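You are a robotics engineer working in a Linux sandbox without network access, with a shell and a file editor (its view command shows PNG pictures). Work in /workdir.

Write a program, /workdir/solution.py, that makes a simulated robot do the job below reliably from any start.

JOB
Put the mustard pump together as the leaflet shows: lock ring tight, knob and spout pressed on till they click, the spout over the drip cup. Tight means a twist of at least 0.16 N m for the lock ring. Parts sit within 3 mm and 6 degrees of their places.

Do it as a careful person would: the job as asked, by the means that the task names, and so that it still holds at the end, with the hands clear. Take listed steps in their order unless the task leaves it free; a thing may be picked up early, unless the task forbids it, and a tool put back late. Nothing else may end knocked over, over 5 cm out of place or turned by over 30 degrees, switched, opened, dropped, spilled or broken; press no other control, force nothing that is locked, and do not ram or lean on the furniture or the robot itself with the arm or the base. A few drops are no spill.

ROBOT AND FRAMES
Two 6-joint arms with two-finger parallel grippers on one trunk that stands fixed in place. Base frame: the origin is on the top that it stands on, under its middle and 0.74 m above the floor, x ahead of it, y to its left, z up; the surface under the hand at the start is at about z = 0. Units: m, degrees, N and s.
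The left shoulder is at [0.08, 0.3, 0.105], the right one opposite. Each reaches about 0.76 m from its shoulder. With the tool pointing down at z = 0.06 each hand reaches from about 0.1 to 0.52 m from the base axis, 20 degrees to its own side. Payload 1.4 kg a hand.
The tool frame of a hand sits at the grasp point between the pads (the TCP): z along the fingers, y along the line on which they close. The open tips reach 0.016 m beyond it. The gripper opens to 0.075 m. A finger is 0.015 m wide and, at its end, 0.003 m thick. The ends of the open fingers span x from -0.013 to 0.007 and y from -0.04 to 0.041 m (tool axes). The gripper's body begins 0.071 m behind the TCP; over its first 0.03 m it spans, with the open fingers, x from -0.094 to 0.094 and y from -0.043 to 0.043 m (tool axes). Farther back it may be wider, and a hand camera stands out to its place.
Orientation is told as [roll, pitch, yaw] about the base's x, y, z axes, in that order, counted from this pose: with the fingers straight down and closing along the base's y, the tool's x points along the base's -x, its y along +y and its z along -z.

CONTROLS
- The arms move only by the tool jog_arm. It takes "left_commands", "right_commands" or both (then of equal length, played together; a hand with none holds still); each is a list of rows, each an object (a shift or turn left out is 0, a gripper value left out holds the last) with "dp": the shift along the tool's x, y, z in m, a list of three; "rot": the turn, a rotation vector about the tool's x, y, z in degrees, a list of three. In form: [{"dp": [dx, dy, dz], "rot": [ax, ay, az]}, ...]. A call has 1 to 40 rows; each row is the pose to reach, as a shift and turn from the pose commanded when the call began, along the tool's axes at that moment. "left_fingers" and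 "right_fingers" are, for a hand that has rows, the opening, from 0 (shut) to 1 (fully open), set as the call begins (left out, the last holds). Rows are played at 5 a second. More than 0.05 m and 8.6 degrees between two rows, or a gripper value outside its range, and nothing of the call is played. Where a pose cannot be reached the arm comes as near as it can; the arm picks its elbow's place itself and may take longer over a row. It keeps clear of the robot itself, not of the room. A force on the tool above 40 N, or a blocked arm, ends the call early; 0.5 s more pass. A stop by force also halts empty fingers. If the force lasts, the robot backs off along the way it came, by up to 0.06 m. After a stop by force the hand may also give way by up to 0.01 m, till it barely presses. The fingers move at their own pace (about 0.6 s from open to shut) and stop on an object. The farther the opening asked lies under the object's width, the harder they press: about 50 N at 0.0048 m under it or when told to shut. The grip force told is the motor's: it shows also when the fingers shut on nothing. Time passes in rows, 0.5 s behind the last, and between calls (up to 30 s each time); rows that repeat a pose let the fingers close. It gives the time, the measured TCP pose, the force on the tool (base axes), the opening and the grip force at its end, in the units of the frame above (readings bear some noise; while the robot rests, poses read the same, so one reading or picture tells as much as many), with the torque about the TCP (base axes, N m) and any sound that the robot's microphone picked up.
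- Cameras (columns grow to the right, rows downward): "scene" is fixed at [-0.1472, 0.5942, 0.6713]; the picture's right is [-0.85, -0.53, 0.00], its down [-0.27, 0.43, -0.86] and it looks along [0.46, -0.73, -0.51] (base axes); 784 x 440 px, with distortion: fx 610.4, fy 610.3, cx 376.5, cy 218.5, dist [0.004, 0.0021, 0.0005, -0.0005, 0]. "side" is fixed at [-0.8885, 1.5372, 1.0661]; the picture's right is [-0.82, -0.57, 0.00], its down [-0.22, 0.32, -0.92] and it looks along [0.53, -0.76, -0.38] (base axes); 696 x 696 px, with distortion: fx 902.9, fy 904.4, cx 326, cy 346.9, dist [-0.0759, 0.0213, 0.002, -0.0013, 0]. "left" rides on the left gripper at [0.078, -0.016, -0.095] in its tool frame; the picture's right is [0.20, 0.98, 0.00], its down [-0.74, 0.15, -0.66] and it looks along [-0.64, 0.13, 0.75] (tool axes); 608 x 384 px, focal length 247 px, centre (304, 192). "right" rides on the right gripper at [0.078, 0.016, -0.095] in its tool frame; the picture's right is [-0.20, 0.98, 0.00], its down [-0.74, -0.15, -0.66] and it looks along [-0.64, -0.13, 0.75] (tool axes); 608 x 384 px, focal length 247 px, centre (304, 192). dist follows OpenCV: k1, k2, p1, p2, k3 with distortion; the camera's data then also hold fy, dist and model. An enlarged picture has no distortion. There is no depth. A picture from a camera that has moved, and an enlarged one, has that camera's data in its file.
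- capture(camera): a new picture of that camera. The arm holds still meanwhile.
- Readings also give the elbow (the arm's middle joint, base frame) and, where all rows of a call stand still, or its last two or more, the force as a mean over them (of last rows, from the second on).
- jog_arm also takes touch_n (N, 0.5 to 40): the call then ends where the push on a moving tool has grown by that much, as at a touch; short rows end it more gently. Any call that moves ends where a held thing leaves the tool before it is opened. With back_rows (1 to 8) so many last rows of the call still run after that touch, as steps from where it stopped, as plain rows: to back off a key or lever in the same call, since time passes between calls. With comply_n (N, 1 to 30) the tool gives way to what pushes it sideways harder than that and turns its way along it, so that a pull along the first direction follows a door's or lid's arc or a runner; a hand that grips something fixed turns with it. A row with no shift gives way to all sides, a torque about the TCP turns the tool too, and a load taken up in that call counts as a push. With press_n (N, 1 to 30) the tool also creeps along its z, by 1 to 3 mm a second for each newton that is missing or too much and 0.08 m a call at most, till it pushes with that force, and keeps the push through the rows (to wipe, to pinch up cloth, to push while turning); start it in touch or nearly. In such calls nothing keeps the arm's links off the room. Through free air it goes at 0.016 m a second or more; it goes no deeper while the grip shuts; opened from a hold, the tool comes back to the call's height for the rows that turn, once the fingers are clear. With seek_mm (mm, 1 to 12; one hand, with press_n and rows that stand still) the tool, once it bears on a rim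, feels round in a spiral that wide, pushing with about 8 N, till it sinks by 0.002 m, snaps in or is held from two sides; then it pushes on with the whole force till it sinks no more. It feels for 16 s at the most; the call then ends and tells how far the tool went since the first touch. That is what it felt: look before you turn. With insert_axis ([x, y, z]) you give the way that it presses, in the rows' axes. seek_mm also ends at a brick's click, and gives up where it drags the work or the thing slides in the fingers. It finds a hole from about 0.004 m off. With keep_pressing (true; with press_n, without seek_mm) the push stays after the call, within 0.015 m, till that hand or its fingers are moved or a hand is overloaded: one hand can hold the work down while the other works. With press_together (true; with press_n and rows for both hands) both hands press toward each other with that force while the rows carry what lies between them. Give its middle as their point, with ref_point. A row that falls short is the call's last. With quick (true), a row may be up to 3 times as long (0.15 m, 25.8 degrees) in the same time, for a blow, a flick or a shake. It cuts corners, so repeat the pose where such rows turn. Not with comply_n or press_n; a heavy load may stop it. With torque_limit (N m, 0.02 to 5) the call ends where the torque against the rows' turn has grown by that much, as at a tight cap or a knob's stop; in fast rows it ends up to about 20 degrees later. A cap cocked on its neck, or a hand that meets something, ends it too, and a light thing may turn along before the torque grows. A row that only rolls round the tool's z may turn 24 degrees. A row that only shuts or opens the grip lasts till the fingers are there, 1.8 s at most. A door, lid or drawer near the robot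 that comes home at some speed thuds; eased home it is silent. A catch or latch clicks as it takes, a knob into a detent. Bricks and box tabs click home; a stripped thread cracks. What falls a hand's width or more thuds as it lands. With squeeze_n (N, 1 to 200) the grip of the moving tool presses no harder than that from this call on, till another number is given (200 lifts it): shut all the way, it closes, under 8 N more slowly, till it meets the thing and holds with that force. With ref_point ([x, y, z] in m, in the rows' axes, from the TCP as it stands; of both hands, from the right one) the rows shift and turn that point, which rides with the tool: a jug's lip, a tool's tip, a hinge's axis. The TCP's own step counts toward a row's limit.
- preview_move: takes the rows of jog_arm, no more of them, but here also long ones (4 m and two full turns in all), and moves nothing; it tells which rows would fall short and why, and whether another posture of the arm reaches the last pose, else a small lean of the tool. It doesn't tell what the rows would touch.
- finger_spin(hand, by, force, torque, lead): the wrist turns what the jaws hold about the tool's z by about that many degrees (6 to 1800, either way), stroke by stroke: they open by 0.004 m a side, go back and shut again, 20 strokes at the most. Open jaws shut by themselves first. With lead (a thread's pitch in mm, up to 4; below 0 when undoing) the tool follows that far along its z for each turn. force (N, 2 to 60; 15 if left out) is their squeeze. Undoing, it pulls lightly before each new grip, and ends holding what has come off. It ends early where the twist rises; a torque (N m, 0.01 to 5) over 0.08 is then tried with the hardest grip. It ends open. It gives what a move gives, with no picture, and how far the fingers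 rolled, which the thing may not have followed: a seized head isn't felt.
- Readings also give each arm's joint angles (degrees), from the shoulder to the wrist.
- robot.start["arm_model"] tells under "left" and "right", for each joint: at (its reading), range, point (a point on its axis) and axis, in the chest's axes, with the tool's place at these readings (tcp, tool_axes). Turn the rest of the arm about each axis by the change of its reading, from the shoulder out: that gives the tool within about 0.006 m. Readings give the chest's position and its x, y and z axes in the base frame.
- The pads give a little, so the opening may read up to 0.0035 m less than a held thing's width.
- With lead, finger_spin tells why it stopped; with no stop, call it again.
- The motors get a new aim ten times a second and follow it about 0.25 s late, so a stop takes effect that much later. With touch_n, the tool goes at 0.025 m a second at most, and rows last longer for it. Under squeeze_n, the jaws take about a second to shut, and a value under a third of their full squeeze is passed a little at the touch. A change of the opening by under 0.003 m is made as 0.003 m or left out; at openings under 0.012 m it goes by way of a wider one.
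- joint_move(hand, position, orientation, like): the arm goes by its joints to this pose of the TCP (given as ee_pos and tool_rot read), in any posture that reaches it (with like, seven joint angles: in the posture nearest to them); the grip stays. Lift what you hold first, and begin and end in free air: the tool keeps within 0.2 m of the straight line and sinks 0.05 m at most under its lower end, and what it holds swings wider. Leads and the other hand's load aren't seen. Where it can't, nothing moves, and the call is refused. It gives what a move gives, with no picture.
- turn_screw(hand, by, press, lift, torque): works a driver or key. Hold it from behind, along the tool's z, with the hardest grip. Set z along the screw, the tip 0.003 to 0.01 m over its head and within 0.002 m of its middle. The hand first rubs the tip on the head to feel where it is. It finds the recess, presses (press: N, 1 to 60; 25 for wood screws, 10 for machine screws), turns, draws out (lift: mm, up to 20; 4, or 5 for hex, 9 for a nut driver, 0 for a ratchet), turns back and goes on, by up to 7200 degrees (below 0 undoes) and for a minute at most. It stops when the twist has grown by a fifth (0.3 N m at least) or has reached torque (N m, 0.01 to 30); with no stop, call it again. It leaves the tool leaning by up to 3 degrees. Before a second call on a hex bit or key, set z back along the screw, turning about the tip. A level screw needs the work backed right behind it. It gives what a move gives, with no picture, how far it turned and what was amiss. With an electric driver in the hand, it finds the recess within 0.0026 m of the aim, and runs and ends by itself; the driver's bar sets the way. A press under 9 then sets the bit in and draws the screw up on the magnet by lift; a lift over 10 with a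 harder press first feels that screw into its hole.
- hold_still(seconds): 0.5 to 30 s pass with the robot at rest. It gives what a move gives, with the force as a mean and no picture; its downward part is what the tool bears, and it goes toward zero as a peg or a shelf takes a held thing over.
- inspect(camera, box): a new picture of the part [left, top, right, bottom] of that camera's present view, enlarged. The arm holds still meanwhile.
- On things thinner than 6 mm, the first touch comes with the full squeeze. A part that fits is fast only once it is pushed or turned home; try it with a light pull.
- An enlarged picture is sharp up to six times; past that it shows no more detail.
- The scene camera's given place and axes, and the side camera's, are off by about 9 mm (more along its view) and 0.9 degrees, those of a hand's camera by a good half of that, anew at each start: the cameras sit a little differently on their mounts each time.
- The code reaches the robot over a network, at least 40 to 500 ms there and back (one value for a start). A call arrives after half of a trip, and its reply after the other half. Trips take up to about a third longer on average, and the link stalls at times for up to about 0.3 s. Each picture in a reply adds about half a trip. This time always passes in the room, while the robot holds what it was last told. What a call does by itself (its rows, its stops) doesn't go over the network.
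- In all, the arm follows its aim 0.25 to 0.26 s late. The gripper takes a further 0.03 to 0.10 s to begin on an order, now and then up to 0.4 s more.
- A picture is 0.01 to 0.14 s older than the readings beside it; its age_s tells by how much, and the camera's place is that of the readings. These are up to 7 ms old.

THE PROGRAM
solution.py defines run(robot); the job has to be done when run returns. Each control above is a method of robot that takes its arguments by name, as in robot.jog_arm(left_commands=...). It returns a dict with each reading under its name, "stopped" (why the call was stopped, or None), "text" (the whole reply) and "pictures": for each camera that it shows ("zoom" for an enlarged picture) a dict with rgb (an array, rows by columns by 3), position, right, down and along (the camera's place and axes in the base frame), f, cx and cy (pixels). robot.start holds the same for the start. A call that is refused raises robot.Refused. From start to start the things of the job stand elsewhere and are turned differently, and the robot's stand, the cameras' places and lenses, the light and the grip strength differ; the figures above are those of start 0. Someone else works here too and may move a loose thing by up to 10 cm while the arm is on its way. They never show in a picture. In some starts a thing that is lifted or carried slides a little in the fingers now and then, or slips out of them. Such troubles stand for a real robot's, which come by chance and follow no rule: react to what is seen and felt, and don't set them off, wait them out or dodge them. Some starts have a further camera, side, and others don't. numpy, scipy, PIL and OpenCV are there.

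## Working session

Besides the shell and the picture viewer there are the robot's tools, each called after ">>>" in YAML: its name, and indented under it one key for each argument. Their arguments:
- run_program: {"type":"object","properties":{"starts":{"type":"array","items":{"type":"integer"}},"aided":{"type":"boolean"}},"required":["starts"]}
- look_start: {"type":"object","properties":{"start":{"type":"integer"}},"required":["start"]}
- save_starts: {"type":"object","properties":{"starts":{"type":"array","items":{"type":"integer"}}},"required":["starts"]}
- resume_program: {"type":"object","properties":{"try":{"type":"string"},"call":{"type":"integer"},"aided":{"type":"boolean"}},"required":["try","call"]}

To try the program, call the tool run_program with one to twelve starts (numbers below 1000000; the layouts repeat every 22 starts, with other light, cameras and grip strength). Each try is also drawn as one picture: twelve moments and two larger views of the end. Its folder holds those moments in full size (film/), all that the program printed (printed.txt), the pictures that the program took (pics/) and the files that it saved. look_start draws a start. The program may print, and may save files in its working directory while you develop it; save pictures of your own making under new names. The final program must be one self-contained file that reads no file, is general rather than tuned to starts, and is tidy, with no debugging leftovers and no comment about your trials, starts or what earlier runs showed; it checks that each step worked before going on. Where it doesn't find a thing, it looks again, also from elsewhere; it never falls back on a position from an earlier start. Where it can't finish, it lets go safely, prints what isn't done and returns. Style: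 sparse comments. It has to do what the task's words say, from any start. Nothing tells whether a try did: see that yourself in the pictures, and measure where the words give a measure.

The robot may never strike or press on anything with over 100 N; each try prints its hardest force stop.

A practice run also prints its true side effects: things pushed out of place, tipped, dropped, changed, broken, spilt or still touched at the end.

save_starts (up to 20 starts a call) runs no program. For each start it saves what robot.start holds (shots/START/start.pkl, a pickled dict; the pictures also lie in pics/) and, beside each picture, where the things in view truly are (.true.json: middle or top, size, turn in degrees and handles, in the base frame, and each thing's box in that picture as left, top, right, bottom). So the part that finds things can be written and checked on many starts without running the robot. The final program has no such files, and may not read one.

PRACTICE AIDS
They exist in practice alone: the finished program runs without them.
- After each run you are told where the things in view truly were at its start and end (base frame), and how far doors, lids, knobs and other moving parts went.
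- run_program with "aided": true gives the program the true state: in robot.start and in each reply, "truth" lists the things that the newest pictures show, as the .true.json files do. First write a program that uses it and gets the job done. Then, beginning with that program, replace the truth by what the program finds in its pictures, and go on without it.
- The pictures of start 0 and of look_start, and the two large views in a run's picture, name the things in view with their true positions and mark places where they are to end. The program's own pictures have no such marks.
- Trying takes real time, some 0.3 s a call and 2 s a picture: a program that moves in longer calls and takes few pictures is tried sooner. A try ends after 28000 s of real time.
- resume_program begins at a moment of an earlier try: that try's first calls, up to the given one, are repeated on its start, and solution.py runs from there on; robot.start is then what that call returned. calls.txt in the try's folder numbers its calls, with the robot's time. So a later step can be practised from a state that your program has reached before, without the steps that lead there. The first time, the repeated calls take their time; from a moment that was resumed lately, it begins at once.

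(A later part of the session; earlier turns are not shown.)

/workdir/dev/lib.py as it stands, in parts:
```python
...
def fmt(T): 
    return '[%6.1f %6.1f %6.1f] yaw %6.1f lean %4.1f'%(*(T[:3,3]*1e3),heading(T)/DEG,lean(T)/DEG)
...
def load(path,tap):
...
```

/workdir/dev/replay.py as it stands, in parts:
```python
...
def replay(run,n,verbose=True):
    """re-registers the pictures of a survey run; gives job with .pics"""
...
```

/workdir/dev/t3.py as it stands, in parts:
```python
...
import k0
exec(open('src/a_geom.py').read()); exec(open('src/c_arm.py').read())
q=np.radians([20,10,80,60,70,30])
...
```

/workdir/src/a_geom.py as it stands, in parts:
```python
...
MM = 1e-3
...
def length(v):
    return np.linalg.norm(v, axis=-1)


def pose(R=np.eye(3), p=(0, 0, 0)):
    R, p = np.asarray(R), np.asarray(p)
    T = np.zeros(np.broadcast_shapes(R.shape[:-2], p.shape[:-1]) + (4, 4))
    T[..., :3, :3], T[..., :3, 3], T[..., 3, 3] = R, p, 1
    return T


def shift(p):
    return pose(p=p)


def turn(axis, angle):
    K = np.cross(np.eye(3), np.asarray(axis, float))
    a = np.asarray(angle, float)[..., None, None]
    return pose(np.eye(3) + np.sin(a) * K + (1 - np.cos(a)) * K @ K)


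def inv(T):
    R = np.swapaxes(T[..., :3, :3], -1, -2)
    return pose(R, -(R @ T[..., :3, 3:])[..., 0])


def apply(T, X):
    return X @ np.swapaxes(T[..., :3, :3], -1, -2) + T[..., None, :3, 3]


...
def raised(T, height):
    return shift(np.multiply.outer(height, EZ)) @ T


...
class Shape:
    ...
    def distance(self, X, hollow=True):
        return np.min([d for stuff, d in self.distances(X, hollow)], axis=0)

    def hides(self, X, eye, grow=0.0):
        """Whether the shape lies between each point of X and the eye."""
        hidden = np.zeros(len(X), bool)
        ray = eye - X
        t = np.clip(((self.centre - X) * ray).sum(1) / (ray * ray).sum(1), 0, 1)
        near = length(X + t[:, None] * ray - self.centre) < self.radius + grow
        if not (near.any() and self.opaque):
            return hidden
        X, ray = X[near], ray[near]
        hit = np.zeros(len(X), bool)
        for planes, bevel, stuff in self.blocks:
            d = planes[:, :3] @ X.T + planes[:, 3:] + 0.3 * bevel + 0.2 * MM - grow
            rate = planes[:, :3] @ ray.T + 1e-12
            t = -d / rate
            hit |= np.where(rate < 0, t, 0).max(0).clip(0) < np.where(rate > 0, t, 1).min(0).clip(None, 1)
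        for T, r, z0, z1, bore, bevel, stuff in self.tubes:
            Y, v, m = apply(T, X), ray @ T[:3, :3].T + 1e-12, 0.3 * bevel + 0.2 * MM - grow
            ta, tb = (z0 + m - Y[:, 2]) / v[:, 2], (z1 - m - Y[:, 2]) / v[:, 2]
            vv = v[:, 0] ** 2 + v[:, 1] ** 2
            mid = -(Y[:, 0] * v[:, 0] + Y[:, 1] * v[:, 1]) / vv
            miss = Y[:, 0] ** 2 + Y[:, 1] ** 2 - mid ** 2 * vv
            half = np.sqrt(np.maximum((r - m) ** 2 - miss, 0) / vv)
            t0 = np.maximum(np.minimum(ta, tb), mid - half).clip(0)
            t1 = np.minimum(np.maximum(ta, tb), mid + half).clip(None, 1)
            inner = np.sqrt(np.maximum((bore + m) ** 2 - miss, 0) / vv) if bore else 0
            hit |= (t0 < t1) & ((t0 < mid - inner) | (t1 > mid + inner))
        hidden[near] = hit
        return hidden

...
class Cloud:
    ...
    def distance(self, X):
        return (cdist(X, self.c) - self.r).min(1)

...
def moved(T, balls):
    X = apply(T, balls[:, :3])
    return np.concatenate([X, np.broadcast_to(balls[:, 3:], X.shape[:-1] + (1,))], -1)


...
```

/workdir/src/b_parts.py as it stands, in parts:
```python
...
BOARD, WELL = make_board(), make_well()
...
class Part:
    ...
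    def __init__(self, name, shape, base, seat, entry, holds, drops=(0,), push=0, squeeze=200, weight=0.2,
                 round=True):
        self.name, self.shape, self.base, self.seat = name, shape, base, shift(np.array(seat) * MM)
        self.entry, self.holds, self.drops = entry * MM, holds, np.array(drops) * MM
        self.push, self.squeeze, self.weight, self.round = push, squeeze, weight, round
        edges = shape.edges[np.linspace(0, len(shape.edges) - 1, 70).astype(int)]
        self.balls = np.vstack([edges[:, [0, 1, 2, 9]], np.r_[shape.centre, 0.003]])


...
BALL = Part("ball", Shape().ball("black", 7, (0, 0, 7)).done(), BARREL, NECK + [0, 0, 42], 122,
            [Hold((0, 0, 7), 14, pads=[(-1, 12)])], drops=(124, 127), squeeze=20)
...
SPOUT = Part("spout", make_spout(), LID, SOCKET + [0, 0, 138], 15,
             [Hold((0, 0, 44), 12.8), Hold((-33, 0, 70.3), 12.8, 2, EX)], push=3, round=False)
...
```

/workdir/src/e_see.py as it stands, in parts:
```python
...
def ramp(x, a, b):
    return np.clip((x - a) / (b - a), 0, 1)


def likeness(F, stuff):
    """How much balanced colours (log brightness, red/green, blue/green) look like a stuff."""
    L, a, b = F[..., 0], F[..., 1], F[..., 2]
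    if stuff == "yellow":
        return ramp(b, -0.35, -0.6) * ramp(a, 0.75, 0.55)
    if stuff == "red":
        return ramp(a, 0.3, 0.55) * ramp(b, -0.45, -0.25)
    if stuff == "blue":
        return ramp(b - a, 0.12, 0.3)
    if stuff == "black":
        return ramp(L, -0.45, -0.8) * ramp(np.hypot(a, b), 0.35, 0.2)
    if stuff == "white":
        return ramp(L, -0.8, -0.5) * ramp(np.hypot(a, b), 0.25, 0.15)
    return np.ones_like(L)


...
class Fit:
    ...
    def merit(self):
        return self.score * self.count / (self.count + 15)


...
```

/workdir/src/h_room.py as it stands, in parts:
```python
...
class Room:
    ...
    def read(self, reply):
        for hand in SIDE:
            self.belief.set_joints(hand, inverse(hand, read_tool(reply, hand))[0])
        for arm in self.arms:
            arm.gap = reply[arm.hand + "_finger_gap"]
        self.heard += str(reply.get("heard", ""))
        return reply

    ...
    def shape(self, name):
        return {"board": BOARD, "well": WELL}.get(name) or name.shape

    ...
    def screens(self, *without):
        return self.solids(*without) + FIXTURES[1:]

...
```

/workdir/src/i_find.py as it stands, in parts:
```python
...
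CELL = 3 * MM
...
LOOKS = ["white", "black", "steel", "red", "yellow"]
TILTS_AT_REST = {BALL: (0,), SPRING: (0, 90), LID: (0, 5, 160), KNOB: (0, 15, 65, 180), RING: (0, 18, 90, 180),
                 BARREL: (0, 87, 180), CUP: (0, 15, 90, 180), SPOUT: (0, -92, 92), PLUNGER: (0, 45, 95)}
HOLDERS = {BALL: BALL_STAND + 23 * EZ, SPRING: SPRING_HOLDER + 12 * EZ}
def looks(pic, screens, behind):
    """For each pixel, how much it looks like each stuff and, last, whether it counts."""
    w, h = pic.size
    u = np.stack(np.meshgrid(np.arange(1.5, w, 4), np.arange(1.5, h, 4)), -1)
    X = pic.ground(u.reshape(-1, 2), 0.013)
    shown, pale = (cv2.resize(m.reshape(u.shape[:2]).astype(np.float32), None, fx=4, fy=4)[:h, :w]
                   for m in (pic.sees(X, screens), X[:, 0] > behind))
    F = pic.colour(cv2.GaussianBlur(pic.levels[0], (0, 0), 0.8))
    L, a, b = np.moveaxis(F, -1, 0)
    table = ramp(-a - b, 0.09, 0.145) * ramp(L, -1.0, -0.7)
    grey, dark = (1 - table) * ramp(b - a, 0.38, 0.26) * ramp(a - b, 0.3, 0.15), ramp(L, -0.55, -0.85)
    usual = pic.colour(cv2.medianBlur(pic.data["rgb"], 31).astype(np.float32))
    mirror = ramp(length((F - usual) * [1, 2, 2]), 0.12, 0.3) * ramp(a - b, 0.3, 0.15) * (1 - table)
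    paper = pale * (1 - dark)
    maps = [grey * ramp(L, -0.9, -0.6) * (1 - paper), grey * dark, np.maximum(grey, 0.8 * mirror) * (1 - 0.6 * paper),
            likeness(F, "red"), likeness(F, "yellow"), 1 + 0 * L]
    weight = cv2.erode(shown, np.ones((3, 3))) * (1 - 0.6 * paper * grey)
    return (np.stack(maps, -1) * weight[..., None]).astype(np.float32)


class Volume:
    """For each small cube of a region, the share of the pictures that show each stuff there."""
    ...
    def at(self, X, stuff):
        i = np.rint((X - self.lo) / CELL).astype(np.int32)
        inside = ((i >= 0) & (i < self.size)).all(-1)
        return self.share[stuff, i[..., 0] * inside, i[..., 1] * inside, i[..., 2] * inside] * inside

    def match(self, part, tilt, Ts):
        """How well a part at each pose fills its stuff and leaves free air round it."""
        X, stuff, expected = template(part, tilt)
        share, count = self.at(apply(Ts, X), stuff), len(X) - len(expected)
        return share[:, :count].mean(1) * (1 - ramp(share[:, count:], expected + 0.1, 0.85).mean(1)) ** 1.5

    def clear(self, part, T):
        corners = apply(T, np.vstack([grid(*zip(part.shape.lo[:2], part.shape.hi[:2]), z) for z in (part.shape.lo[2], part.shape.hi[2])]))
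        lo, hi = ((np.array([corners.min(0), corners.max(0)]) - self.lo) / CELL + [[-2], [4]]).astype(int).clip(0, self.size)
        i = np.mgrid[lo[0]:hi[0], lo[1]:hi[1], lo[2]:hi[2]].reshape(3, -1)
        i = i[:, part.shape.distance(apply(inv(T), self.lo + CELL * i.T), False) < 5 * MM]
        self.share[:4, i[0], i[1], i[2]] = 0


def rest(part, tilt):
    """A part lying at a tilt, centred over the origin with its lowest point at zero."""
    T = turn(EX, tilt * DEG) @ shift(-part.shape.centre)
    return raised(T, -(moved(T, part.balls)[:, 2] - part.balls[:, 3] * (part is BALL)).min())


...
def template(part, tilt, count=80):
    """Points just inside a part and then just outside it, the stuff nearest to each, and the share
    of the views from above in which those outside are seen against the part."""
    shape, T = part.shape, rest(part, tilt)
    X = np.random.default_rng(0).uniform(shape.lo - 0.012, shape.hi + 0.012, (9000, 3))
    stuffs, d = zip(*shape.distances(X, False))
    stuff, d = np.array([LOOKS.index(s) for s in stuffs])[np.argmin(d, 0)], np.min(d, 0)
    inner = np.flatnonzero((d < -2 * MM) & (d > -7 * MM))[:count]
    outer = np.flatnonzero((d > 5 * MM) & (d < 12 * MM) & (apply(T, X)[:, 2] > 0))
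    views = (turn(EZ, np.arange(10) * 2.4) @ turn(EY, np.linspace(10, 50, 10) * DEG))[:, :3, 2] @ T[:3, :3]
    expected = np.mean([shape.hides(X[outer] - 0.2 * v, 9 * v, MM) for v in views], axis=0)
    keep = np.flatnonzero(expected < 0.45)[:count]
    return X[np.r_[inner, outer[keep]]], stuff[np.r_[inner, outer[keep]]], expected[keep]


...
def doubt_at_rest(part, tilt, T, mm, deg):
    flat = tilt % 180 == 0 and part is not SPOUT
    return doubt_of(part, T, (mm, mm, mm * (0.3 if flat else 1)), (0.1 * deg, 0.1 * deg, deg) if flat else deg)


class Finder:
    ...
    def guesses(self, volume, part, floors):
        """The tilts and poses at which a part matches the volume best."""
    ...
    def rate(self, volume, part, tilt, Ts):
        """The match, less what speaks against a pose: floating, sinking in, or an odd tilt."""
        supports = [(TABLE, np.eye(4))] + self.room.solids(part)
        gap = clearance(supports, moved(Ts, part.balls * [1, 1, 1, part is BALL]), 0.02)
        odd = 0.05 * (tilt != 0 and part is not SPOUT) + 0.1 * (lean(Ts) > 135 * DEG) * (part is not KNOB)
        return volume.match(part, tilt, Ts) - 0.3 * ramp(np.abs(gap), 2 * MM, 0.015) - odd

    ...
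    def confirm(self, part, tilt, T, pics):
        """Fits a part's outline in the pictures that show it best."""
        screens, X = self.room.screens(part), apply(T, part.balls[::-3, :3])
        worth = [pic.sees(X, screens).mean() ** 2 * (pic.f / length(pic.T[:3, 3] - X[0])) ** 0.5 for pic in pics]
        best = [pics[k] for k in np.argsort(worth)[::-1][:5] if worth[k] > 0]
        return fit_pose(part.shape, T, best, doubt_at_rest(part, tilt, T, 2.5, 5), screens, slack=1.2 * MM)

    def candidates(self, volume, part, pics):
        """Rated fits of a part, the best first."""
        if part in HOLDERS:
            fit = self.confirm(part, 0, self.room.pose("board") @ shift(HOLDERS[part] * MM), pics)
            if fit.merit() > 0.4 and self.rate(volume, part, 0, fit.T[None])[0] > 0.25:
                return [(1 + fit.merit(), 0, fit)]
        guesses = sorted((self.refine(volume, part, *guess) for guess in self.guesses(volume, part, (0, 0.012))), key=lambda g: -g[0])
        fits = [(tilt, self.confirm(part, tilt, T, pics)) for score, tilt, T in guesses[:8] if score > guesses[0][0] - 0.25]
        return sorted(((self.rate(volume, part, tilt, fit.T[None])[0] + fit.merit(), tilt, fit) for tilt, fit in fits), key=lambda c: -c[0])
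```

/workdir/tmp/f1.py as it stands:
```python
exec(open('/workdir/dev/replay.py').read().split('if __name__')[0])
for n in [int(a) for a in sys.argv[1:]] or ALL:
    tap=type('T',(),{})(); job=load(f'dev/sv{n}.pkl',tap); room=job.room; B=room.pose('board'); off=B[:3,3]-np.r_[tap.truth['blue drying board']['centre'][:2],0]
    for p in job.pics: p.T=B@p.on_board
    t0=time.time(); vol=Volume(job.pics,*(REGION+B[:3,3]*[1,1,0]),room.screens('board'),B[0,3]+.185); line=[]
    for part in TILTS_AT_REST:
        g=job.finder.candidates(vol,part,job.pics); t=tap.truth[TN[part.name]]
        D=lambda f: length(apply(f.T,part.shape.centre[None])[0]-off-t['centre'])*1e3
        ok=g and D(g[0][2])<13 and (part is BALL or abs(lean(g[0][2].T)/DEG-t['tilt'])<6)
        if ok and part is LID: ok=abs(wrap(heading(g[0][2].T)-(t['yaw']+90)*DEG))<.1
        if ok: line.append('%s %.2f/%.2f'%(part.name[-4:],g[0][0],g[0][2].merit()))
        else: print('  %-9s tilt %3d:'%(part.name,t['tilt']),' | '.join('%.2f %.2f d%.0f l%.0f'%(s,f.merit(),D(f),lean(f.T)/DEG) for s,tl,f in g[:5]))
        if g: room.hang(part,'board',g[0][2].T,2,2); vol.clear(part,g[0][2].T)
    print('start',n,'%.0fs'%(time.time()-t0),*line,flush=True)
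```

View /workdir/tmp/m.jpg

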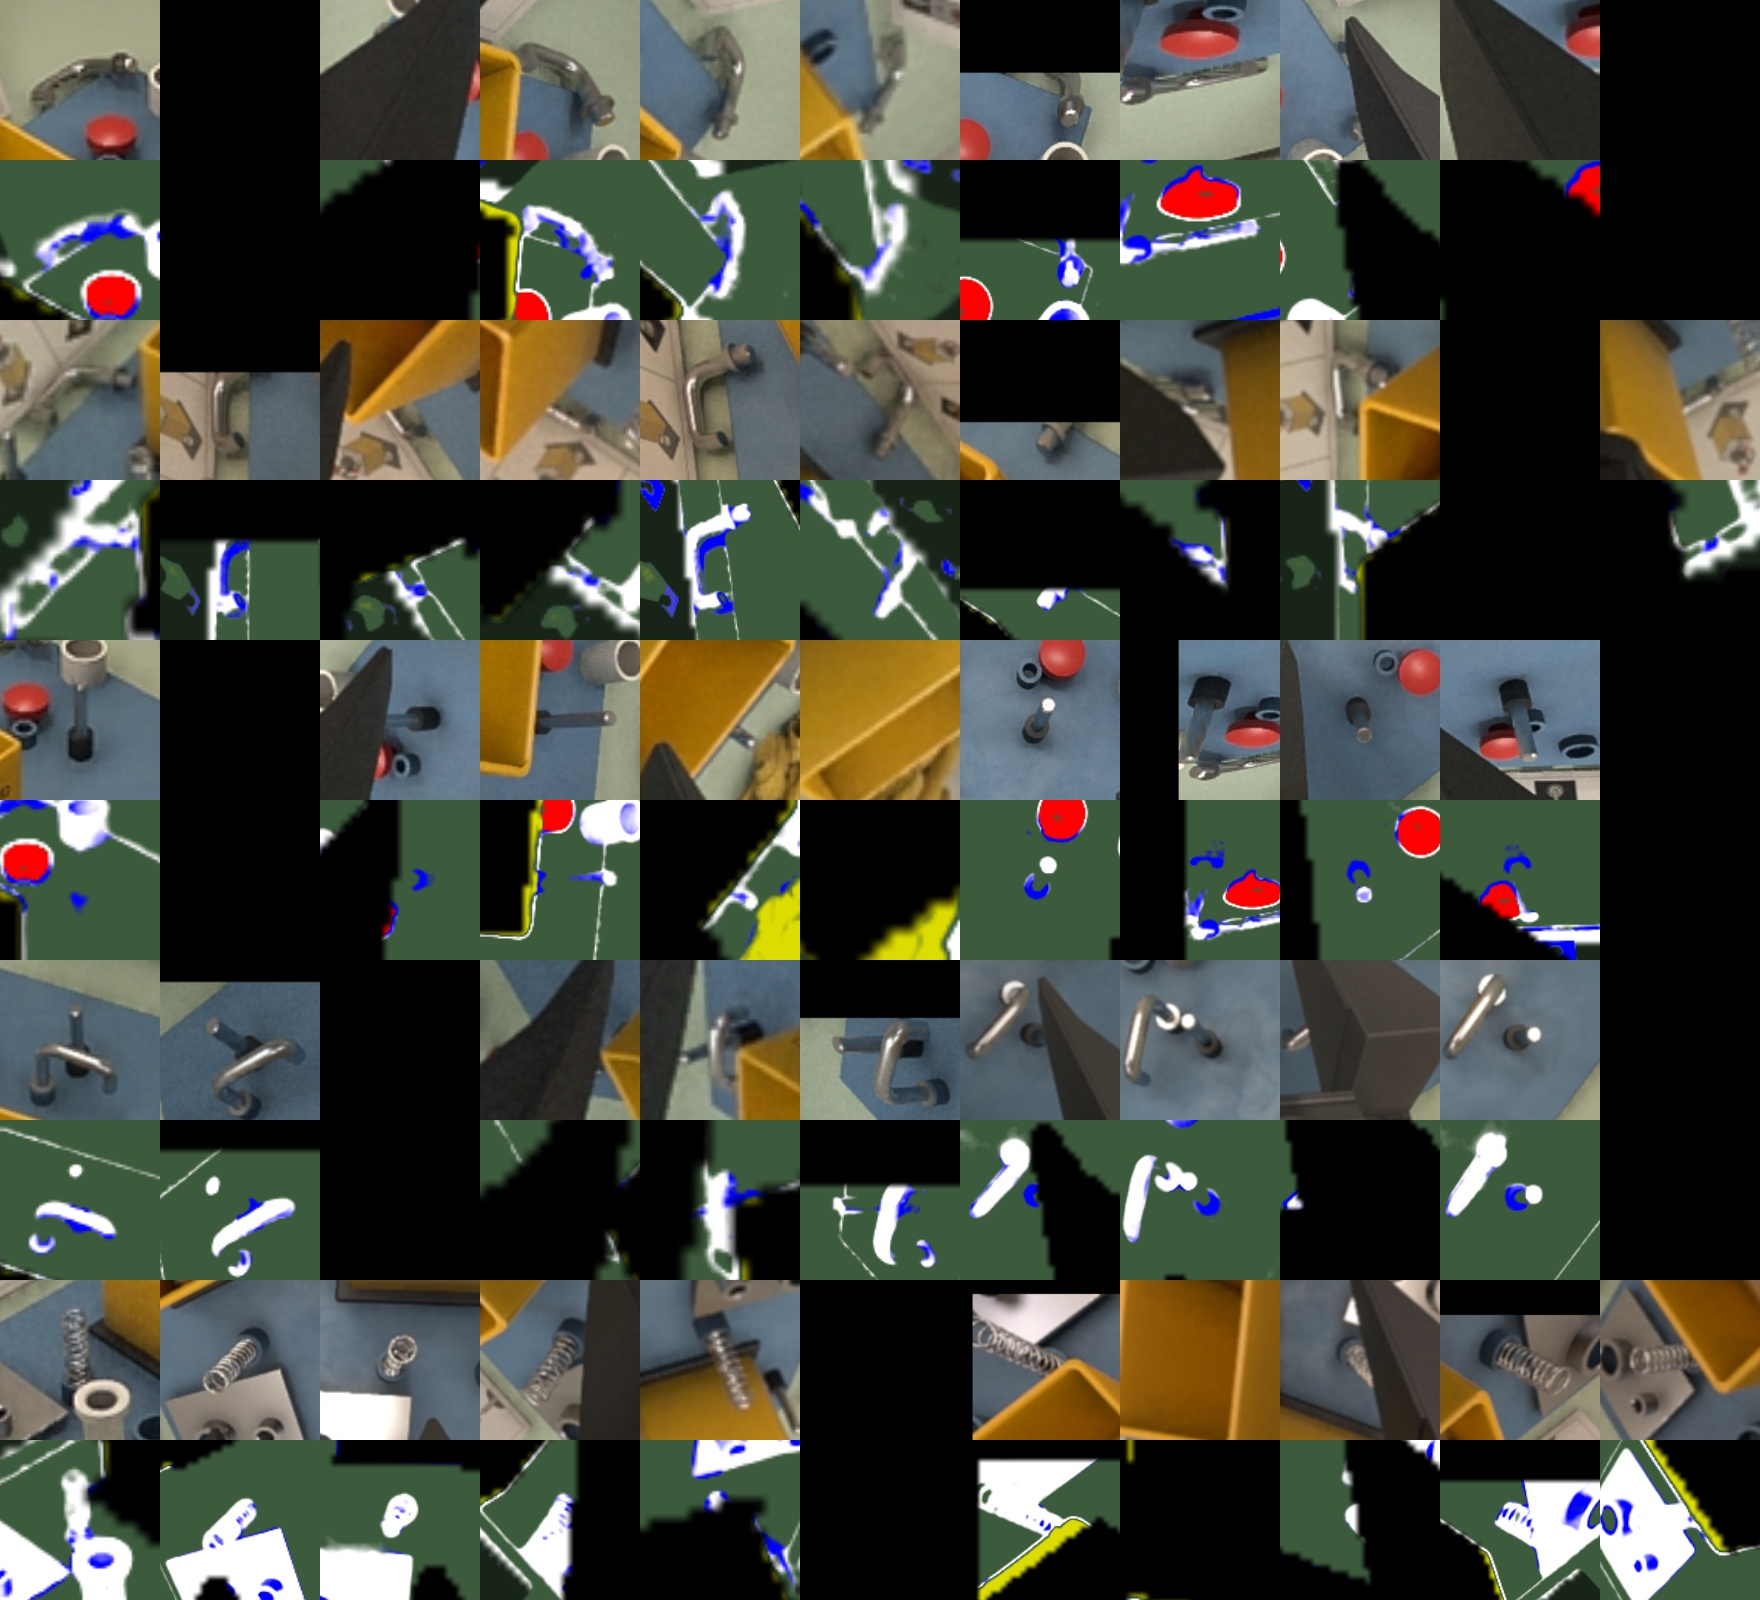

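```bash
cd /workdir; python - <<'E'
p='src/e_see.py'; s=open(p).read()
s=s.replace("""        return ramp(L, -0.45, -0.8) * ramp(np.hypot(a, b), 0.35, 0.2)""","""        return ramp(L, -0.45, -0.8) * ramp(np.hypot(a, b) - 0.2 * ramp(L, -0.9, -1.4), 0.35, 0.2)""")
open(p,'w').write(s)
p='src/b_parts.py'; s=open(p).read()
s=s.replace("""        edges = shape.edges[np.linspace(0, len(shape.edges) - 1, 70).astype(int)]
        self.balls = np.vstack([edges[:, [0, 1, 2, 9]], np.r_[shape.centre, 0.003]])
""","""        self.balls = np.pad(shape.skin(70), ((0, 0), (0, 1)))
""")
s=s.replace("""        self.name, self.shape, self.base, self.seat""","""        self.name, self.shape, self.base, self.seat""")
open(p,'w').write(s)
p='src/a_geom.py'; s=open(p).read()
s=s.replace("""    def hides(self, X, eye, grow=0.0):
        \"\"\"Whether""","""    def skin(self, count):
        \"\"\"Points of the surface: the outermost in many directions, and others spread between them.\"\"\"
        rng = np.random.default_rng(0)
        X = rng.uniform(self.lo - MM, self.hi + MM, (40000, 3))
        X = X[np.abs(self.distance(X, False)) < 0.3 * MM]
        chosen = list(np.unique((X / (self.hi - self.lo) @ rng.normal(size=(3, count * 2 // 3))).argmax(0)))
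        while len(chosen) < count:
            chosen.append(cdist(X, X[chosen]).min(1).argmax())
        return X[rng.permutation(chosen)]

    def hides(self, X, eye, grow=0.0):
        \"\"\"Whether""")
open(p,'w').write(s)
p='src/i_find.py'; s=open(p).read()
s=s.replace("""    mirror = ramp(length((F - usual) * [1, 2, 2]), 0.12, 0.3) * ramp(a - b, 0.3, 0.15) * (1 - table)""","""    mirror = ramp(length((F - usual) * [1, 2, 2]), 0.12, 0.3) * ramp(a - b, 0.3, 0.15)""")
s=s.replace("""(1 - paper), grey * dark, np.maximum(grey, 0.8 * mirror) * (1 - 0.6 * paper),
            likeness""","""(1 - paper), np.maximum(grey, ramp(L, -0.95, -1.3) * (a < 0.2)) * dark,
            np.maximum(grey, 0.8 * mirror) * (1 - 0.6 * paper), likeness""")
s=s.replace("""    return raised(T, -(moved(T, part.balls)[:, 2] - part.balls[:, 3] * (part is BALL)).min())""","""    return raised(T, -moved(T, part.balls)[:, 2].min())""")
s=s.replace("moved(Ts, part.balls * [1, 1, 1, part is BALL])","moved(Ts, part.balls)")
a=s.index("    def clear(self"); b=s.index("def rest(")
s=s[:a]+'''    def clear(self, shape, T):
        """Takes out what a known thing accounts for."""
        i = np.argwhere(self.share.max(0) > 0.2)
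        X = apply(inv(T), self.lo + CELL * i)
        near = ((X > shape.lo - 0.005) & (X < shape.hi + 0.005)).all(1)
        i = i[near][shape.distance(X[near], False) < (2 if shape is BOARD else 5) * MM].T
        self.share[:, i[0], i[1], i[2]] = 0


'''+s[b:]
s=s.replace("SPOUT: (0, -92, 92)","SPOUT: (0, -95, 95, -112, 112)")
s=s.replace('''    flat = tilt % 180 == 0 and part is not SPOUT
''','''    flat = tilt in (0, 65, 87, 90, 95, -95, 180)
''')
s=s.replace('''            fit = self.confirm(part, 0, self.room.pose("board") @ shift(HOLDERS[part] * MM), pics)
            if fit.merit() > 0.4 and self.rate(volume, part, 0, fit.T[None])[0] > 0.25:''','''            T = self.room.pose("board") @ shift(HOLDERS[part] * MM)
            fit = max((self.confirm(part, 0, T @ spin, pics) for spin in SPINS[::9]), key=Fit.merit)
            if fit.merit() > 0.4 and volume.at(apply(fit.T, template(part, 0)[0][:80]), template(part, 0)[1][0]).mean() > 0.4:''')
open(p,'w').write(s)
E
sed -i 's/vol.clear(part,g/vol.clear(part.shape,g/; s/; line=\[\]/; line=[]; vol.clear(BOARD,B)/' tmp/f1.py
cat > tmp/all.sh <<'E'
python $1 0 1 3 4 5 6 7 8 9 10 > tmp/o1.txt 2>&1 & python $1 11 13 14 15 16 18 19 20 21 > tmp/o2.txt 2>&1; wait; cat tmp/o1.txt tmp/o2.txt | sed 's/\b0\././g'
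E
sh tmp/all.sh tmp/f1.py
```

```text
  drip cup  tilt   0: 1.13 .53 d9 l7 | .99 .52 d11 l0 | .96 .48 d9 l179 | .77 .21 d16 l90 | .66 .21 d21 l89
start 0 22s ball 1.79/.79 ring 1.57/.57 lid 1.38/.65 knob 1.42/.66 ring 1.54/.67 rrel .88/.31 pout 1.20/.48 nger 1.34/.62
  lid       tilt   0: 1.12 .33 d16 l1 | 1.03 .32 d18 l20 | 1.02 .20 d21 l0 | 1.01 .46 d7 l172 | .91 .28 d15 l1
start 1 30s ball 1.86/.86 ring 1.61/.61 knob 1.57/.82 ring 1.37/.65 rrel 1.45/.62  cup 1.32/.74 pout 1.30/.69 nger 1.36/.79
  lid       tilt   0: 1.05 .30 d22 l0 | .85 .18 d26 l2 | .83 .30 d22 l10 | .83 .22 d71 l1 | .79 .39 d22 l157
start 3 29s ball 1.84/.84 ring 1.56/.56 knob 1.54/.74 ring 1.62/.83 rrel 1.43/.74  cup 1.40/.71 pout 1.34/.74 nger 1.21/.67
  lid       tilt   0: .99 .55 d9 l172 | .98 .26 d20 l1 | .96 .17 d24 l1 | .92 .21 d30 l0 | .88 .27 d17 l10
start 4 24s ball 1.83/.83 ring 1.62/.62 knob 1.45/.69 ring 1.74/.86 rrel 1.36/.69  cup 1.50/.77 pout 1.19/.50 nger 1.25/.67
  lid       tilt   0: .98 .24 d24 l0 | .90 .19 d10 l1 | .89 .23 d25 l3 | .86 .22 d30 l1 | .77 .16 d12 l1
  spout     tilt 111: .96 .39 d139 l0 | .92 .39 d63 l116 | .88 .42 d6 l107 | .69 .21 d148 l119 | .66 .19 d330 l112
  plunger   tilt   0: .93 .48 d143 l30 | .87 .49 d143 l27 | .78 .35 d142 l0 | .71 .36 d257 l45 | .65 .31 d127 l43
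start 5 26s ball 1.81/.81 ring 1.63/.63 knob 1.50/.73 ring 1.56/.83 rrel 1.40/.68  cup 1.35/.69
  lid       tilt   0: 1.11 .43 d19 l161 | .92 .21 d14 l1 | .92 .43 d12 l157 | .87 .22 d19 l6 | .87 .13 d24 l1
start 6 27s ball 1.85/.85 ring 1.54/.54 knob 1.55/.80 ring 1.70/.85 rrel 1.14/.50  cup 1.46/.74 pout 1.28/.58 nger 1.20/.64
  lid       tilt   0: .91 .19 d22 l0 | .89 .27 d26 l1 | .89 .16 d27 l0 | .81 .26 d26 l1 | .77 .16 d27 l4
  drip cup  tilt   0: 1.31 .62 d3 l7 | 1.25 .67 d1 l0 | 1.21 .65 d2 l179 | 1.02 .39 d6 l90 | .72 .28 d619 l91
start 7 25s ball 1.73/.73 ring 1.55/.55 knob 1.69/.78 ring 1.58/.73 rrel 1.45/.72 pout 1.19/.51 nger 1.33/.71
  lid       tilt   0: .87 .18 d25 l1 | .87 .16 d19 l0 | .86 .24 d36 l1 | .78 .19 d16 l1 | .77 .21 d30 l4
start 8 28s ball 1.85/.85 ring 1.59/.59 knob 1.59/.83 ring 1.73/.85 rrel 1.55/.77  cup 1.41/.73 pout 1.22/.54 nger 1.28/.70
  lid       tilt   0: 1.04 .61 d11 l176 | .99 .28 d14 l1 | .93 .16 d30 l1 | .90 .24 d12 l3 | .83 .15 d27 l1
  spout     tilt 108: 1.05 .49 d565 l96 | .90 .31 d576 l94 | .90 .33 d663 l95 | .82 .17 d593 l95 | .82 .21 d581 l96
start 9 23s ball 1.80/.80 ring 1.50/.50 knob 1.60/.71 ring 1.48/.71 rrel 1.08/.61  cup 1.25/.59 nger 1.10/.46
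  lid       tilt   0: .94 .22 d34 l0 | .92 .18 d14 l0 | .87 .26 d24 l0 | .82 .17 d14 l1 | .81 .21 d33 l1
start 10 25s ball 1.88/.88 ring 1.61/.61 knob 1.58/.81 ring 1.43/.73 rrel 1.43/.67  cup 1.43/.73 pout 1.31/.55 nger 1.42/.75
  spout     tilt 106: .79 .27 d160 l1 | .78 .31 d253 l95 | .72 .29 d245 l1 | .64 .21 d238 l0 | .63 .22 d358 l118
start 11 28s ball 1.81/.81 ring 1.56/.56 lid 1.35/.69 knob 1.41/.67 ring 1.51/.78 rrel 1.48/.74  cup 1.40/.67 nger 1.29/.68
  lid       tilt   0: .97 .17 d14 l1 | .94 .17 d26 l0 | .89 .26 d14 l156 | .84 .19 d26 l1 | .83 .16 d17 l1
  spout     tilt 117: .72 .22 d98 l0 | .69 .21 d126 l1 | .66 .20 d345 l1 | .58 .10 d573 l111 | .56 .14 d598 l106
start 13 33s ball 1.83/.83 ring 1.56/.56 knob 1.55/.79 ring 1.54/.73 rrel 1.52/.81  cup 1.47/.76 nger 1.43/.78
  lid       tilt   0: .96 .23 d17 l1 | .96 .18 d22 l1 | .89 .22 d30 l12 | .88 .25 d25 l1 | .86 .27 d590 l1
  lock ring tilt  14: 1.21 .46 d7 l25 | 1.11 .38 d8 l1 | 1.01 .40 d8 l179 | .86 .29 d11 l89
  plunger   tilt   0: .94 .42 d13 l34 | .93 .41 d29 l44 | .91 .41 d311 l0 | .90 .30 d43 l95 | .87 .38 d41 l95
start 14 27s ball 1.77/.77 ring 1.59/.59 knob 1.35/.68 rrel 1.54/.69  cup 1.33/.65 pout 1.32/.70
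  lid       tilt   0: 1.03 .27 d27 l1 | .99 .19 d18 l0 | .89 .27 d23 l1 | .89 .20 d16 l3 | .85 .16 d21 l1
start 15 39s ball 1.79/.79 ring 1.53/.53 knob 1.50/.70 ring 1.63/.83 rrel 1.35/.67  cup 1.51/.74 pout 1.38/.71 nger 1.32/.74
  lid       tilt   0: .95 .28 d31 l1 | .87 .18 d15 l0 | .85 .41 d21 l161 | .80 .22 d15 l1 | .79 .20 d18 l6
start 16 24s ball 1.67/.67 ring 1.56/.56 knob 1.36/.59 ring 1.42/.80 rrel 1.45/.73  cup 1.21/.54 pout 1.15/.50 nger 1.10/.44
start 18 31s ball 1.79/.79 ring 1.60/.60 lid 1.27/.69 knob 1.56/.73 ring 1.19/.43 rrel 1.42/.79  cup 1.37/.71 pout 1.32/.57 nger 1.30/.73
  lid       tilt   0: .95 .21 d22 l8 | .94 .17 d16 l0 | .93 .20 d27 l1 | .89 .21 d25 l0 | .84 .18 d21 l1
start 19 27s ball 1.85/.85 ring 1.59/.59 knob 1.63/.79 ring 1.56/.82 rrel 1.44/.79  cup 1.50/.77 pout 1.09/.52 nger 1.36/.77
  lid       tilt   0: 1.00 .30 d21 l1 | .93 .18 d22 l1 | .91 .30 d22 l4 | .82 .19 d32 l1 | .81 .24 d21 l2
start 20 23s ball 1.78/.78 ring 1.48/.48 knob 1.39/.61 ring 1.49/.72 rrel 1.46/.76  cup 1.42/.68 pout 1.28/.57 nger 1.30/.69
  lid       tilt   0: .90 .25 d18 l1 | .87 .12 d19 l0 | .86 .14 d24 l0 | .83 .21 d22 l7 | .81 .24 d20 l4
start 21 24s ball 1.80/.80 ring 1.54/.54 knob 1.44/.67 ring 1.53/.73 rrel 1.56/.74  cup 1.48/.78 pout 1.13/.47 nger 1.34/.68
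```

```bash
cd /workdir; cat > tmp/a.py <<'E'
exec(open('/workdir/dev/replay.py').read().split('if __name__')[0])
for n in (8,19):
    tap=type('T',(),{})(); job=load(f'dev/sv{n}.pkl',tap); room=job.room; B=room.pose('board'); off=B[:3,3]-np.r_[tap.truth['blue drying board']['centre'][:2],0]
    for p in job.pics: p.T=B@p.on_board
    vol=Volume(job.pics,*(REGION+B[:3,3]*[1,1,0]),room.screens('board'),B[0,3]+.185); vol.clear(BOARD,B)
    t=tap.truth['pump lid']; T=shift(np.array(t['centre'])+off)@turn(EZ,(t['yaw']+90)*DEG)@shift(-LID.shape.centre)
    print(fmt(T),vol.match(LID,0,T[None]),job.finder.rate(vol,LID,0,T[None]),job.finder.confirm(LID,0,T,job.pics).merit())
    X,st,e=template(LID,0); print(len(X),len(e),vol.at(apply(T,X),st)[:80].mean(),vol.at(apply(T,X),st)[80:].mean(),e.mean()); print(rest(LID,0)[:3,3])
    for tilt,G in job.finder.guesses(vol,LID,(0,.012))[:8]: print(tilt,fmt(G),vol.match(LID,tilt,G[None]))
E
python tmp/a.py
```

```text
[ 479.7   60.7   12.0] yaw  -96.0 lean  0.0 [0.6] [0.6] 0.6760799839149715
160 80 0.8993906 0.31185597 0.10375000000000001
[0. 0. 0.]
0 [ 476.7   79.7   12.3] yaw  180.0 lean  0.0 [0.72]
0 [ 470.7   31.7   12.3] yaw    0.0 lean  0.0 [0.71]
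160 [ 447.0   62.3   50.9] yaw   84.0 lean 160.0 [0.7]
5 [ 476.7   78.2   16.5] yaw  180.0 lean  5.0 [0.66]
5 [ 470.7   33.1   16.5] yaw    0.0 lean  5.0 [0.66]
0 [ 440.7   61.7   12.3] yaw  -96.0 lean  0.0 [0.59]
160 [ 476.7   25.8   38.9] yaw  180.0 lean 160.0 [0.61]
0 [ 506.7   49.7   12.3] yaw   48.0 lean  0.0 [0.56]
[ 385.3   22.0   11.9] yaw  149.0 lean  0.0 [0.71] [0.71] 0.7619855578430201
160 80 0.9201294 0.23735614 0.10375000000000001
[0. 0. 0.]
0 [ 368.3   33.0   12.3] yaw -120.0 lean  0.0 [0.8]
0 [ 404.3    9.0   12.3] yaw   60.0 lean  0.0 [0.76]
5 [ 363.6   32.2   16.5] yaw -120.0 lean  5.0 [0.75]
160 [ 383.7   37.7   50.9] yaw  -36.0 lean 160.0 [0.74]
5 [ 397.2    9.9   16.5] yaw   48.0 lean  5.0 [0.74]
160 [ 408.6   -0.9   38.9] yaw -132.0 lean 160.0 [0.69]
0 [ 404.3   51.0   12.3] yaw  144.0 lean  0.0 [0.62]
0 [ 368.3   -9.0   12.3] yaw  -24.0 lean  0.0 [0.61]
```

```bash
cd /workdir; python - <<'E'
p='src/i_find.py'; s=open(p).read()
s=s.replace("""    inner = np.flatnonzero((d < -2 * MM) & (d > -7 * MM))[:count]
""","""    inner = np.flatnonzero(d < -2.5 * MM)
""")
s=s.replace("""    keep = np.flatnonzero(expected < 0.45)[:count]
    return X[np.r_[inner, outer[keep]]], stuff[np.r_[inner, outer[keep]]], expected[keep]""","""    keep = np.flatnonzero(expected < 0.35)[:count]
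    chosen = np.r_[inner[cdist(X[outer[keep]], X[inner]).argmin(1)], outer[keep]]
    return X[chosen], stuff[chosen], expected[keep]""")
s=s.replace("(d > 5 * MM) & (d < 12 * MM)","(d > 4 * MM) & (d < 10 * MM)").replace("shape.lo - 0.012, shape.hi + 0.012, (9000, 3)","shape.lo - 0.01, shape.hi + 0.01, (12000, 3)")
s=s.replace("np.linspace(10, 50, 10) * DEG","np.linspace(15, 55, 10) * DEG")
s=s.replace("ramp(share[:, count:], expected + 0.1, 0.85)","ramp(share[:, count:], expected + 0.2, 0.9)")
open(p,'w').write(s)
E
sh tmp/all.sh tmp/f1.py
```

```text
  lid       tilt   0: 1.51 .85 d15 l177 | 1.50 .67 d8 l0 | 1.42 .67 d9 l1 | 1.31 .81 d16 l178 | 1.13 .35 d8 l1
start 0 20s ball 1.79/.79 ring 1.57/.57 knob 1.43/.65 ring 1.54/.68 rrel 1.35/.73  cup 1.09/.52 pout 1.21/.49 nger 1.35/.62
  lid       tilt   0: 1.38 .76 d14 l179 | 1.35 .69 d4 l0 | 1.06 .36 d4 l1 | .96 .23 d22 l1 | .92 .27 d12 l0
start 1 29s ball 1.86/.86 ring 1.61/.61 knob 1.56/.82 ring 1.35/.64 rrel 1.47/.62  cup 1.34/.71 pout 1.45/.70 nger 1.38/.79
start 3 24s ball 1.84/.84 ring 1.56/.56 lid 1.31/.69 knob 1.66/.74 ring 1.65/.83 rrel 1.57/.74  cup 1.46/.70 pout 1.37/.74 nger 1.26/.67
start 4 20s ball 1.83/.83 ring 1.62/.62 lid 1.32/.62 knob 1.42/.70 ring 1.75/.86 rrel 1.45/.68  cup 1.57/.77 pout 1.27/.49 nger 1.28/.66
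  lid       tilt   0: .94 .19 d23 l1 | .90 .19 d10 l1 | .75 .26 d27 l1 | .75 .15 d11 l0 | .66 .18 d27 l8
start 5 25s ball 1.81/.81 ring 1.63/.63 knob 1.56/.73 ring 1.66/.84 rrel 1.55/.69  cup 1.38/.66 pout 1.12/.67 nger 1.33/.68
  lid       tilt   0: 1.17 .45 d11 l11 | 1.17 .63 d6 l170 | 1.03 .52 d7 l165 | .97 .28 d13 l10 | .86 .16 d21 l1
start 6 24s ball 1.85/.85 ring 1.54/.54 knob 1.62/.79 ring 1.74/.85 rrel 1.26/.53  cup 1.51/.74 pout 1.32/.59 nger 1.24/.65
  lid       tilt   0: .83 .26 d25 l1 | .81 .21 d15 l1 | .80 .18 d18 l1 | .69 .23 d15 l5 | .69 .18 d18 l0
start 7 23s ball 1.73/.73 ring 1.55/.55 knob 1.71/.78 ring 1.60/.72 rrel 1.55/.72  cup 1.42/.66 pout 1.34/.53 nger 1.39/.72
  lid       tilt   0: 1.46 .86 d13 l180 | 1.38 .67 d1 l0 | 1.28 .68 d2 l0 | 1.22 .41 d2 l0 | 1.14 .39 d2 l0
  spout     tilt  95: 1.28 .54 d4 l102 | 1.26 .53 d3 l95 | .95 .38 d2 l94 | .93 .38 d8 l107 | .90 .26 d289 l0
start 8 24s ball 1.85/.85 ring 1.59/.59 knob 1.74/.82 ring 1.77/.85 rrel 1.65/.77  cup 1.46/.72 nger 1.34/.71
  lid       tilt   0: 1.46 .85 d15 l179 | 1.36 .65 d8 l1 | 1.04 .37 d8 l0 | .85 .14 d24 l0 | .85 .17 d9 l1
  spout     tilt 108: 1.09 .59 d13 l110 | .90 .35 d235 l1 | .89 .41 d18 l96 | .86 .33 d438 l1 | .85 .37 d402 l1
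start 9 22s ball 1.80/.80 ring 1.50/.50 knob 1.63/.70 ring 1.51/.71 rrel 1.22/.63  cup 1.30/.59 nger 1.08/.43
start 10 22s ball 1.88/.88 ring 1.61/.61 lid 1.27/.73 knob 1.64/.81 ring 1.47/.73 rrel 1.39/.66  cup 1.44/.72 pout 1.35/.55 nger 1.44/.74
  spout     tilt 106: .90 .37 d109 l1 | .83 .31 d250 l0 | .82 .37 d125 l1 | .76 .38 d255 l95 | .63 .20 d382 l0
  plunger   tilt   0: .79 .34 d318 l44 | .76 .28 d329 l0 | .73 .38 d190 l54 | .72 .31 d312 l42 | .70 .21 d347 l38
start 11 27s ball 1.81/.81 ring 1.56/.56 lid 1.40/.69 knob 1.47/.67 ring 1.58/.78 rrel 1.53/.75  cup 1.46/.66
start 13 27s ball 1.83/.83 ring 1.56/.56 lid 1.34/.63 knob 1.60/.78 ring 1.46/.74 rrel 1.63/.80  cup 1.52/.76 pout .98/.57 nger 1.53/.77
  lid       tilt   0: 1.46 .86 d15 l179 | 1.43 .76 d5 l0 | 1.35 .89 d15 l180 | .97 .38 d5 l1 | .95 .37 d22 l1
start 14 25s ball 1.77/.77 ring 1.59/.59 knob 1.47/.68 ring 1.36/.59 rrel 1.52/.68  cup 1.40/.65 pout 1.35/.71 nger 1.29/.70
  lid       tilt   0: 1.50 .91 d14 l179 | 1.40 .72 d4 l1 | 1.09 .42 d4 l1 | .82 .20 d16 l1 | .82 .25 d11 l1
start 15 32s ball 1.79/.79 ring 1.53/.53 knob 1.54/.71 ring 1.64/.84 rrel 1.51/.69  cup 1.54/.75 pout 1.41/.76 nger 1.41/.76
  lid       tilt   0: .95 .48 d13 l166 | .89 .20 d9 l2 | .84 .30 d29 l1 | .81 .21 d15 l5 | .73 .20 d14 l1
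start 16 26s ball 1.67/.67 ring 1.56/.56 knob 1.30/.58 ring 1.50/.81 rrel 1.57/.75  cup 1.32/.55 pout 1.21/.50 nger 1.04/.43
  lid       tilt   0: 1.40 .86 d13 l179 | 1.35 .68 d2 l1 | 1.31 .85 d13 l179 | .99 .39 d2 l1 | .94 .26 d18 l2
start 18 29s ball 1.79/.79 ring 1.60/.60 knob 1.61/.74 ring 1.50/.76 rrel 1.67/.79  cup 1.44/.70 pout 1.35/.57 nger 1.31/.65
start 19 24s ball 1.85/.85 ring 1.59/.59 lid 1.48/.76 knob 1.71/.79 ring 1.69/.83 rrel 1.63/.79  cup 1.54/.75 pout 1.21/.53 nger 1.35/.76
start 20 23s ball 1.78/.78 ring 1.48/.48 lid 1.30/.73 knob 1.38/.62 ring 1.56/.74 rrel 1.50/.76  cup 1.46/.68 pout 1.43/.58 nger 1.34/.69
start 21 22s ball 1.80/.80 ring 1.54/.54 lid 1.24/.66 knob 1.52/.67 ring 1.58/.74 rrel 1.57/.75  cup 1.58/.77 pout 1.22/.47 nger 1.38/.67
```

```bash
cd /workdir; sed -i 's/LID: (0, 5, 160)/LID: (0, 6)/' src/i_find.py; sed -i 's/for n in (8,19)/for n in (7,16)/' tmp/a.py; cat >> tmp/a.py <<'E'
    i=((T[:3,3]-vol.lo)/CELL).astype(int)
    im=np.hstack([vol.share[2,i[0]-40:i[0]+40,i[1]-40:i[1]+40,k] for k in (5,6,7,8,10,12,15)]); im=cv2.resize((im*255).astype(np.uint8),None,fx=3,fy=3,interpolation=0); ims=[im] if n==7 else ims+[im]
cv2.imwrite('tmp/m.jpg',np.vstack(ims))
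E
python tmp/a.py
```

```text
[ 462.2  118.2   12.0] yaw   71.0 lean  0.0 [0.53] [0.53] 0.6163672644995088
160 80 0.95501393 0.48556548 0.1375
[0. 0. 0.]
0 [ 458.2   99.2   12.3] yaw  -12.0 lean  0.0 [0.7]
0 [ 470.2  141.2   12.3] yaw  156.0 lean  0.0 [0.68]
6 [ 469.5  139.6   17.3] yaw  156.0 lean  6.0 [0.68]
6 [ 452.6  100.9   17.3] yaw  -12.0 lean  6.0 [0.64]
0 [ 470.2 -410.8   12.3] yaw   84.0 lean  0.0 [0.5]
0 [ 476.2  195.2    0.3] yaw    0.0 lean  0.0 [0.47]
0 [ 506.2 -392.8   12.3] yaw  -72.0 lean  0.0 [0.42]
6 [ 482.2  203.0    5.3] yaw    0.0 lean  6.0 [0.46]
[ 423.2   50.6   11.9] yaw    0.0 lean  0.0 [0.51] [0.51] 0.6336736852333297
160 80 0.94772863 0.47556728 0.1375
[0. 0. 0.]
0 [ 409.2   46.6   12.3] yaw  -96.0 lean  0.0 [0.68]
0 [ 451.2   46.6   12.3] yaw   84.0 lean  0.0 [0.64]
6 [ 411.0   46.5   17.3] yaw  -96.0 lean  6.0 [0.64]
6 [ 455.5   46.8   17.3] yaw   84.0 lean  6.0 [0.58]
0 [ 235.2 -337.4   12.3] yaw   12.0 lean  0.0 [0.51]
6 [ 228.9 -323.6   17.3] yaw   12.0 lean  6.0 [0.53]
0 [ 343.2 -319.4   12.3] yaw   48.0 lean  0.0 [0.44]
0 [ 499.2 -295.4   12.3] yaw  120.0 lean  0.0 [0.4]
```

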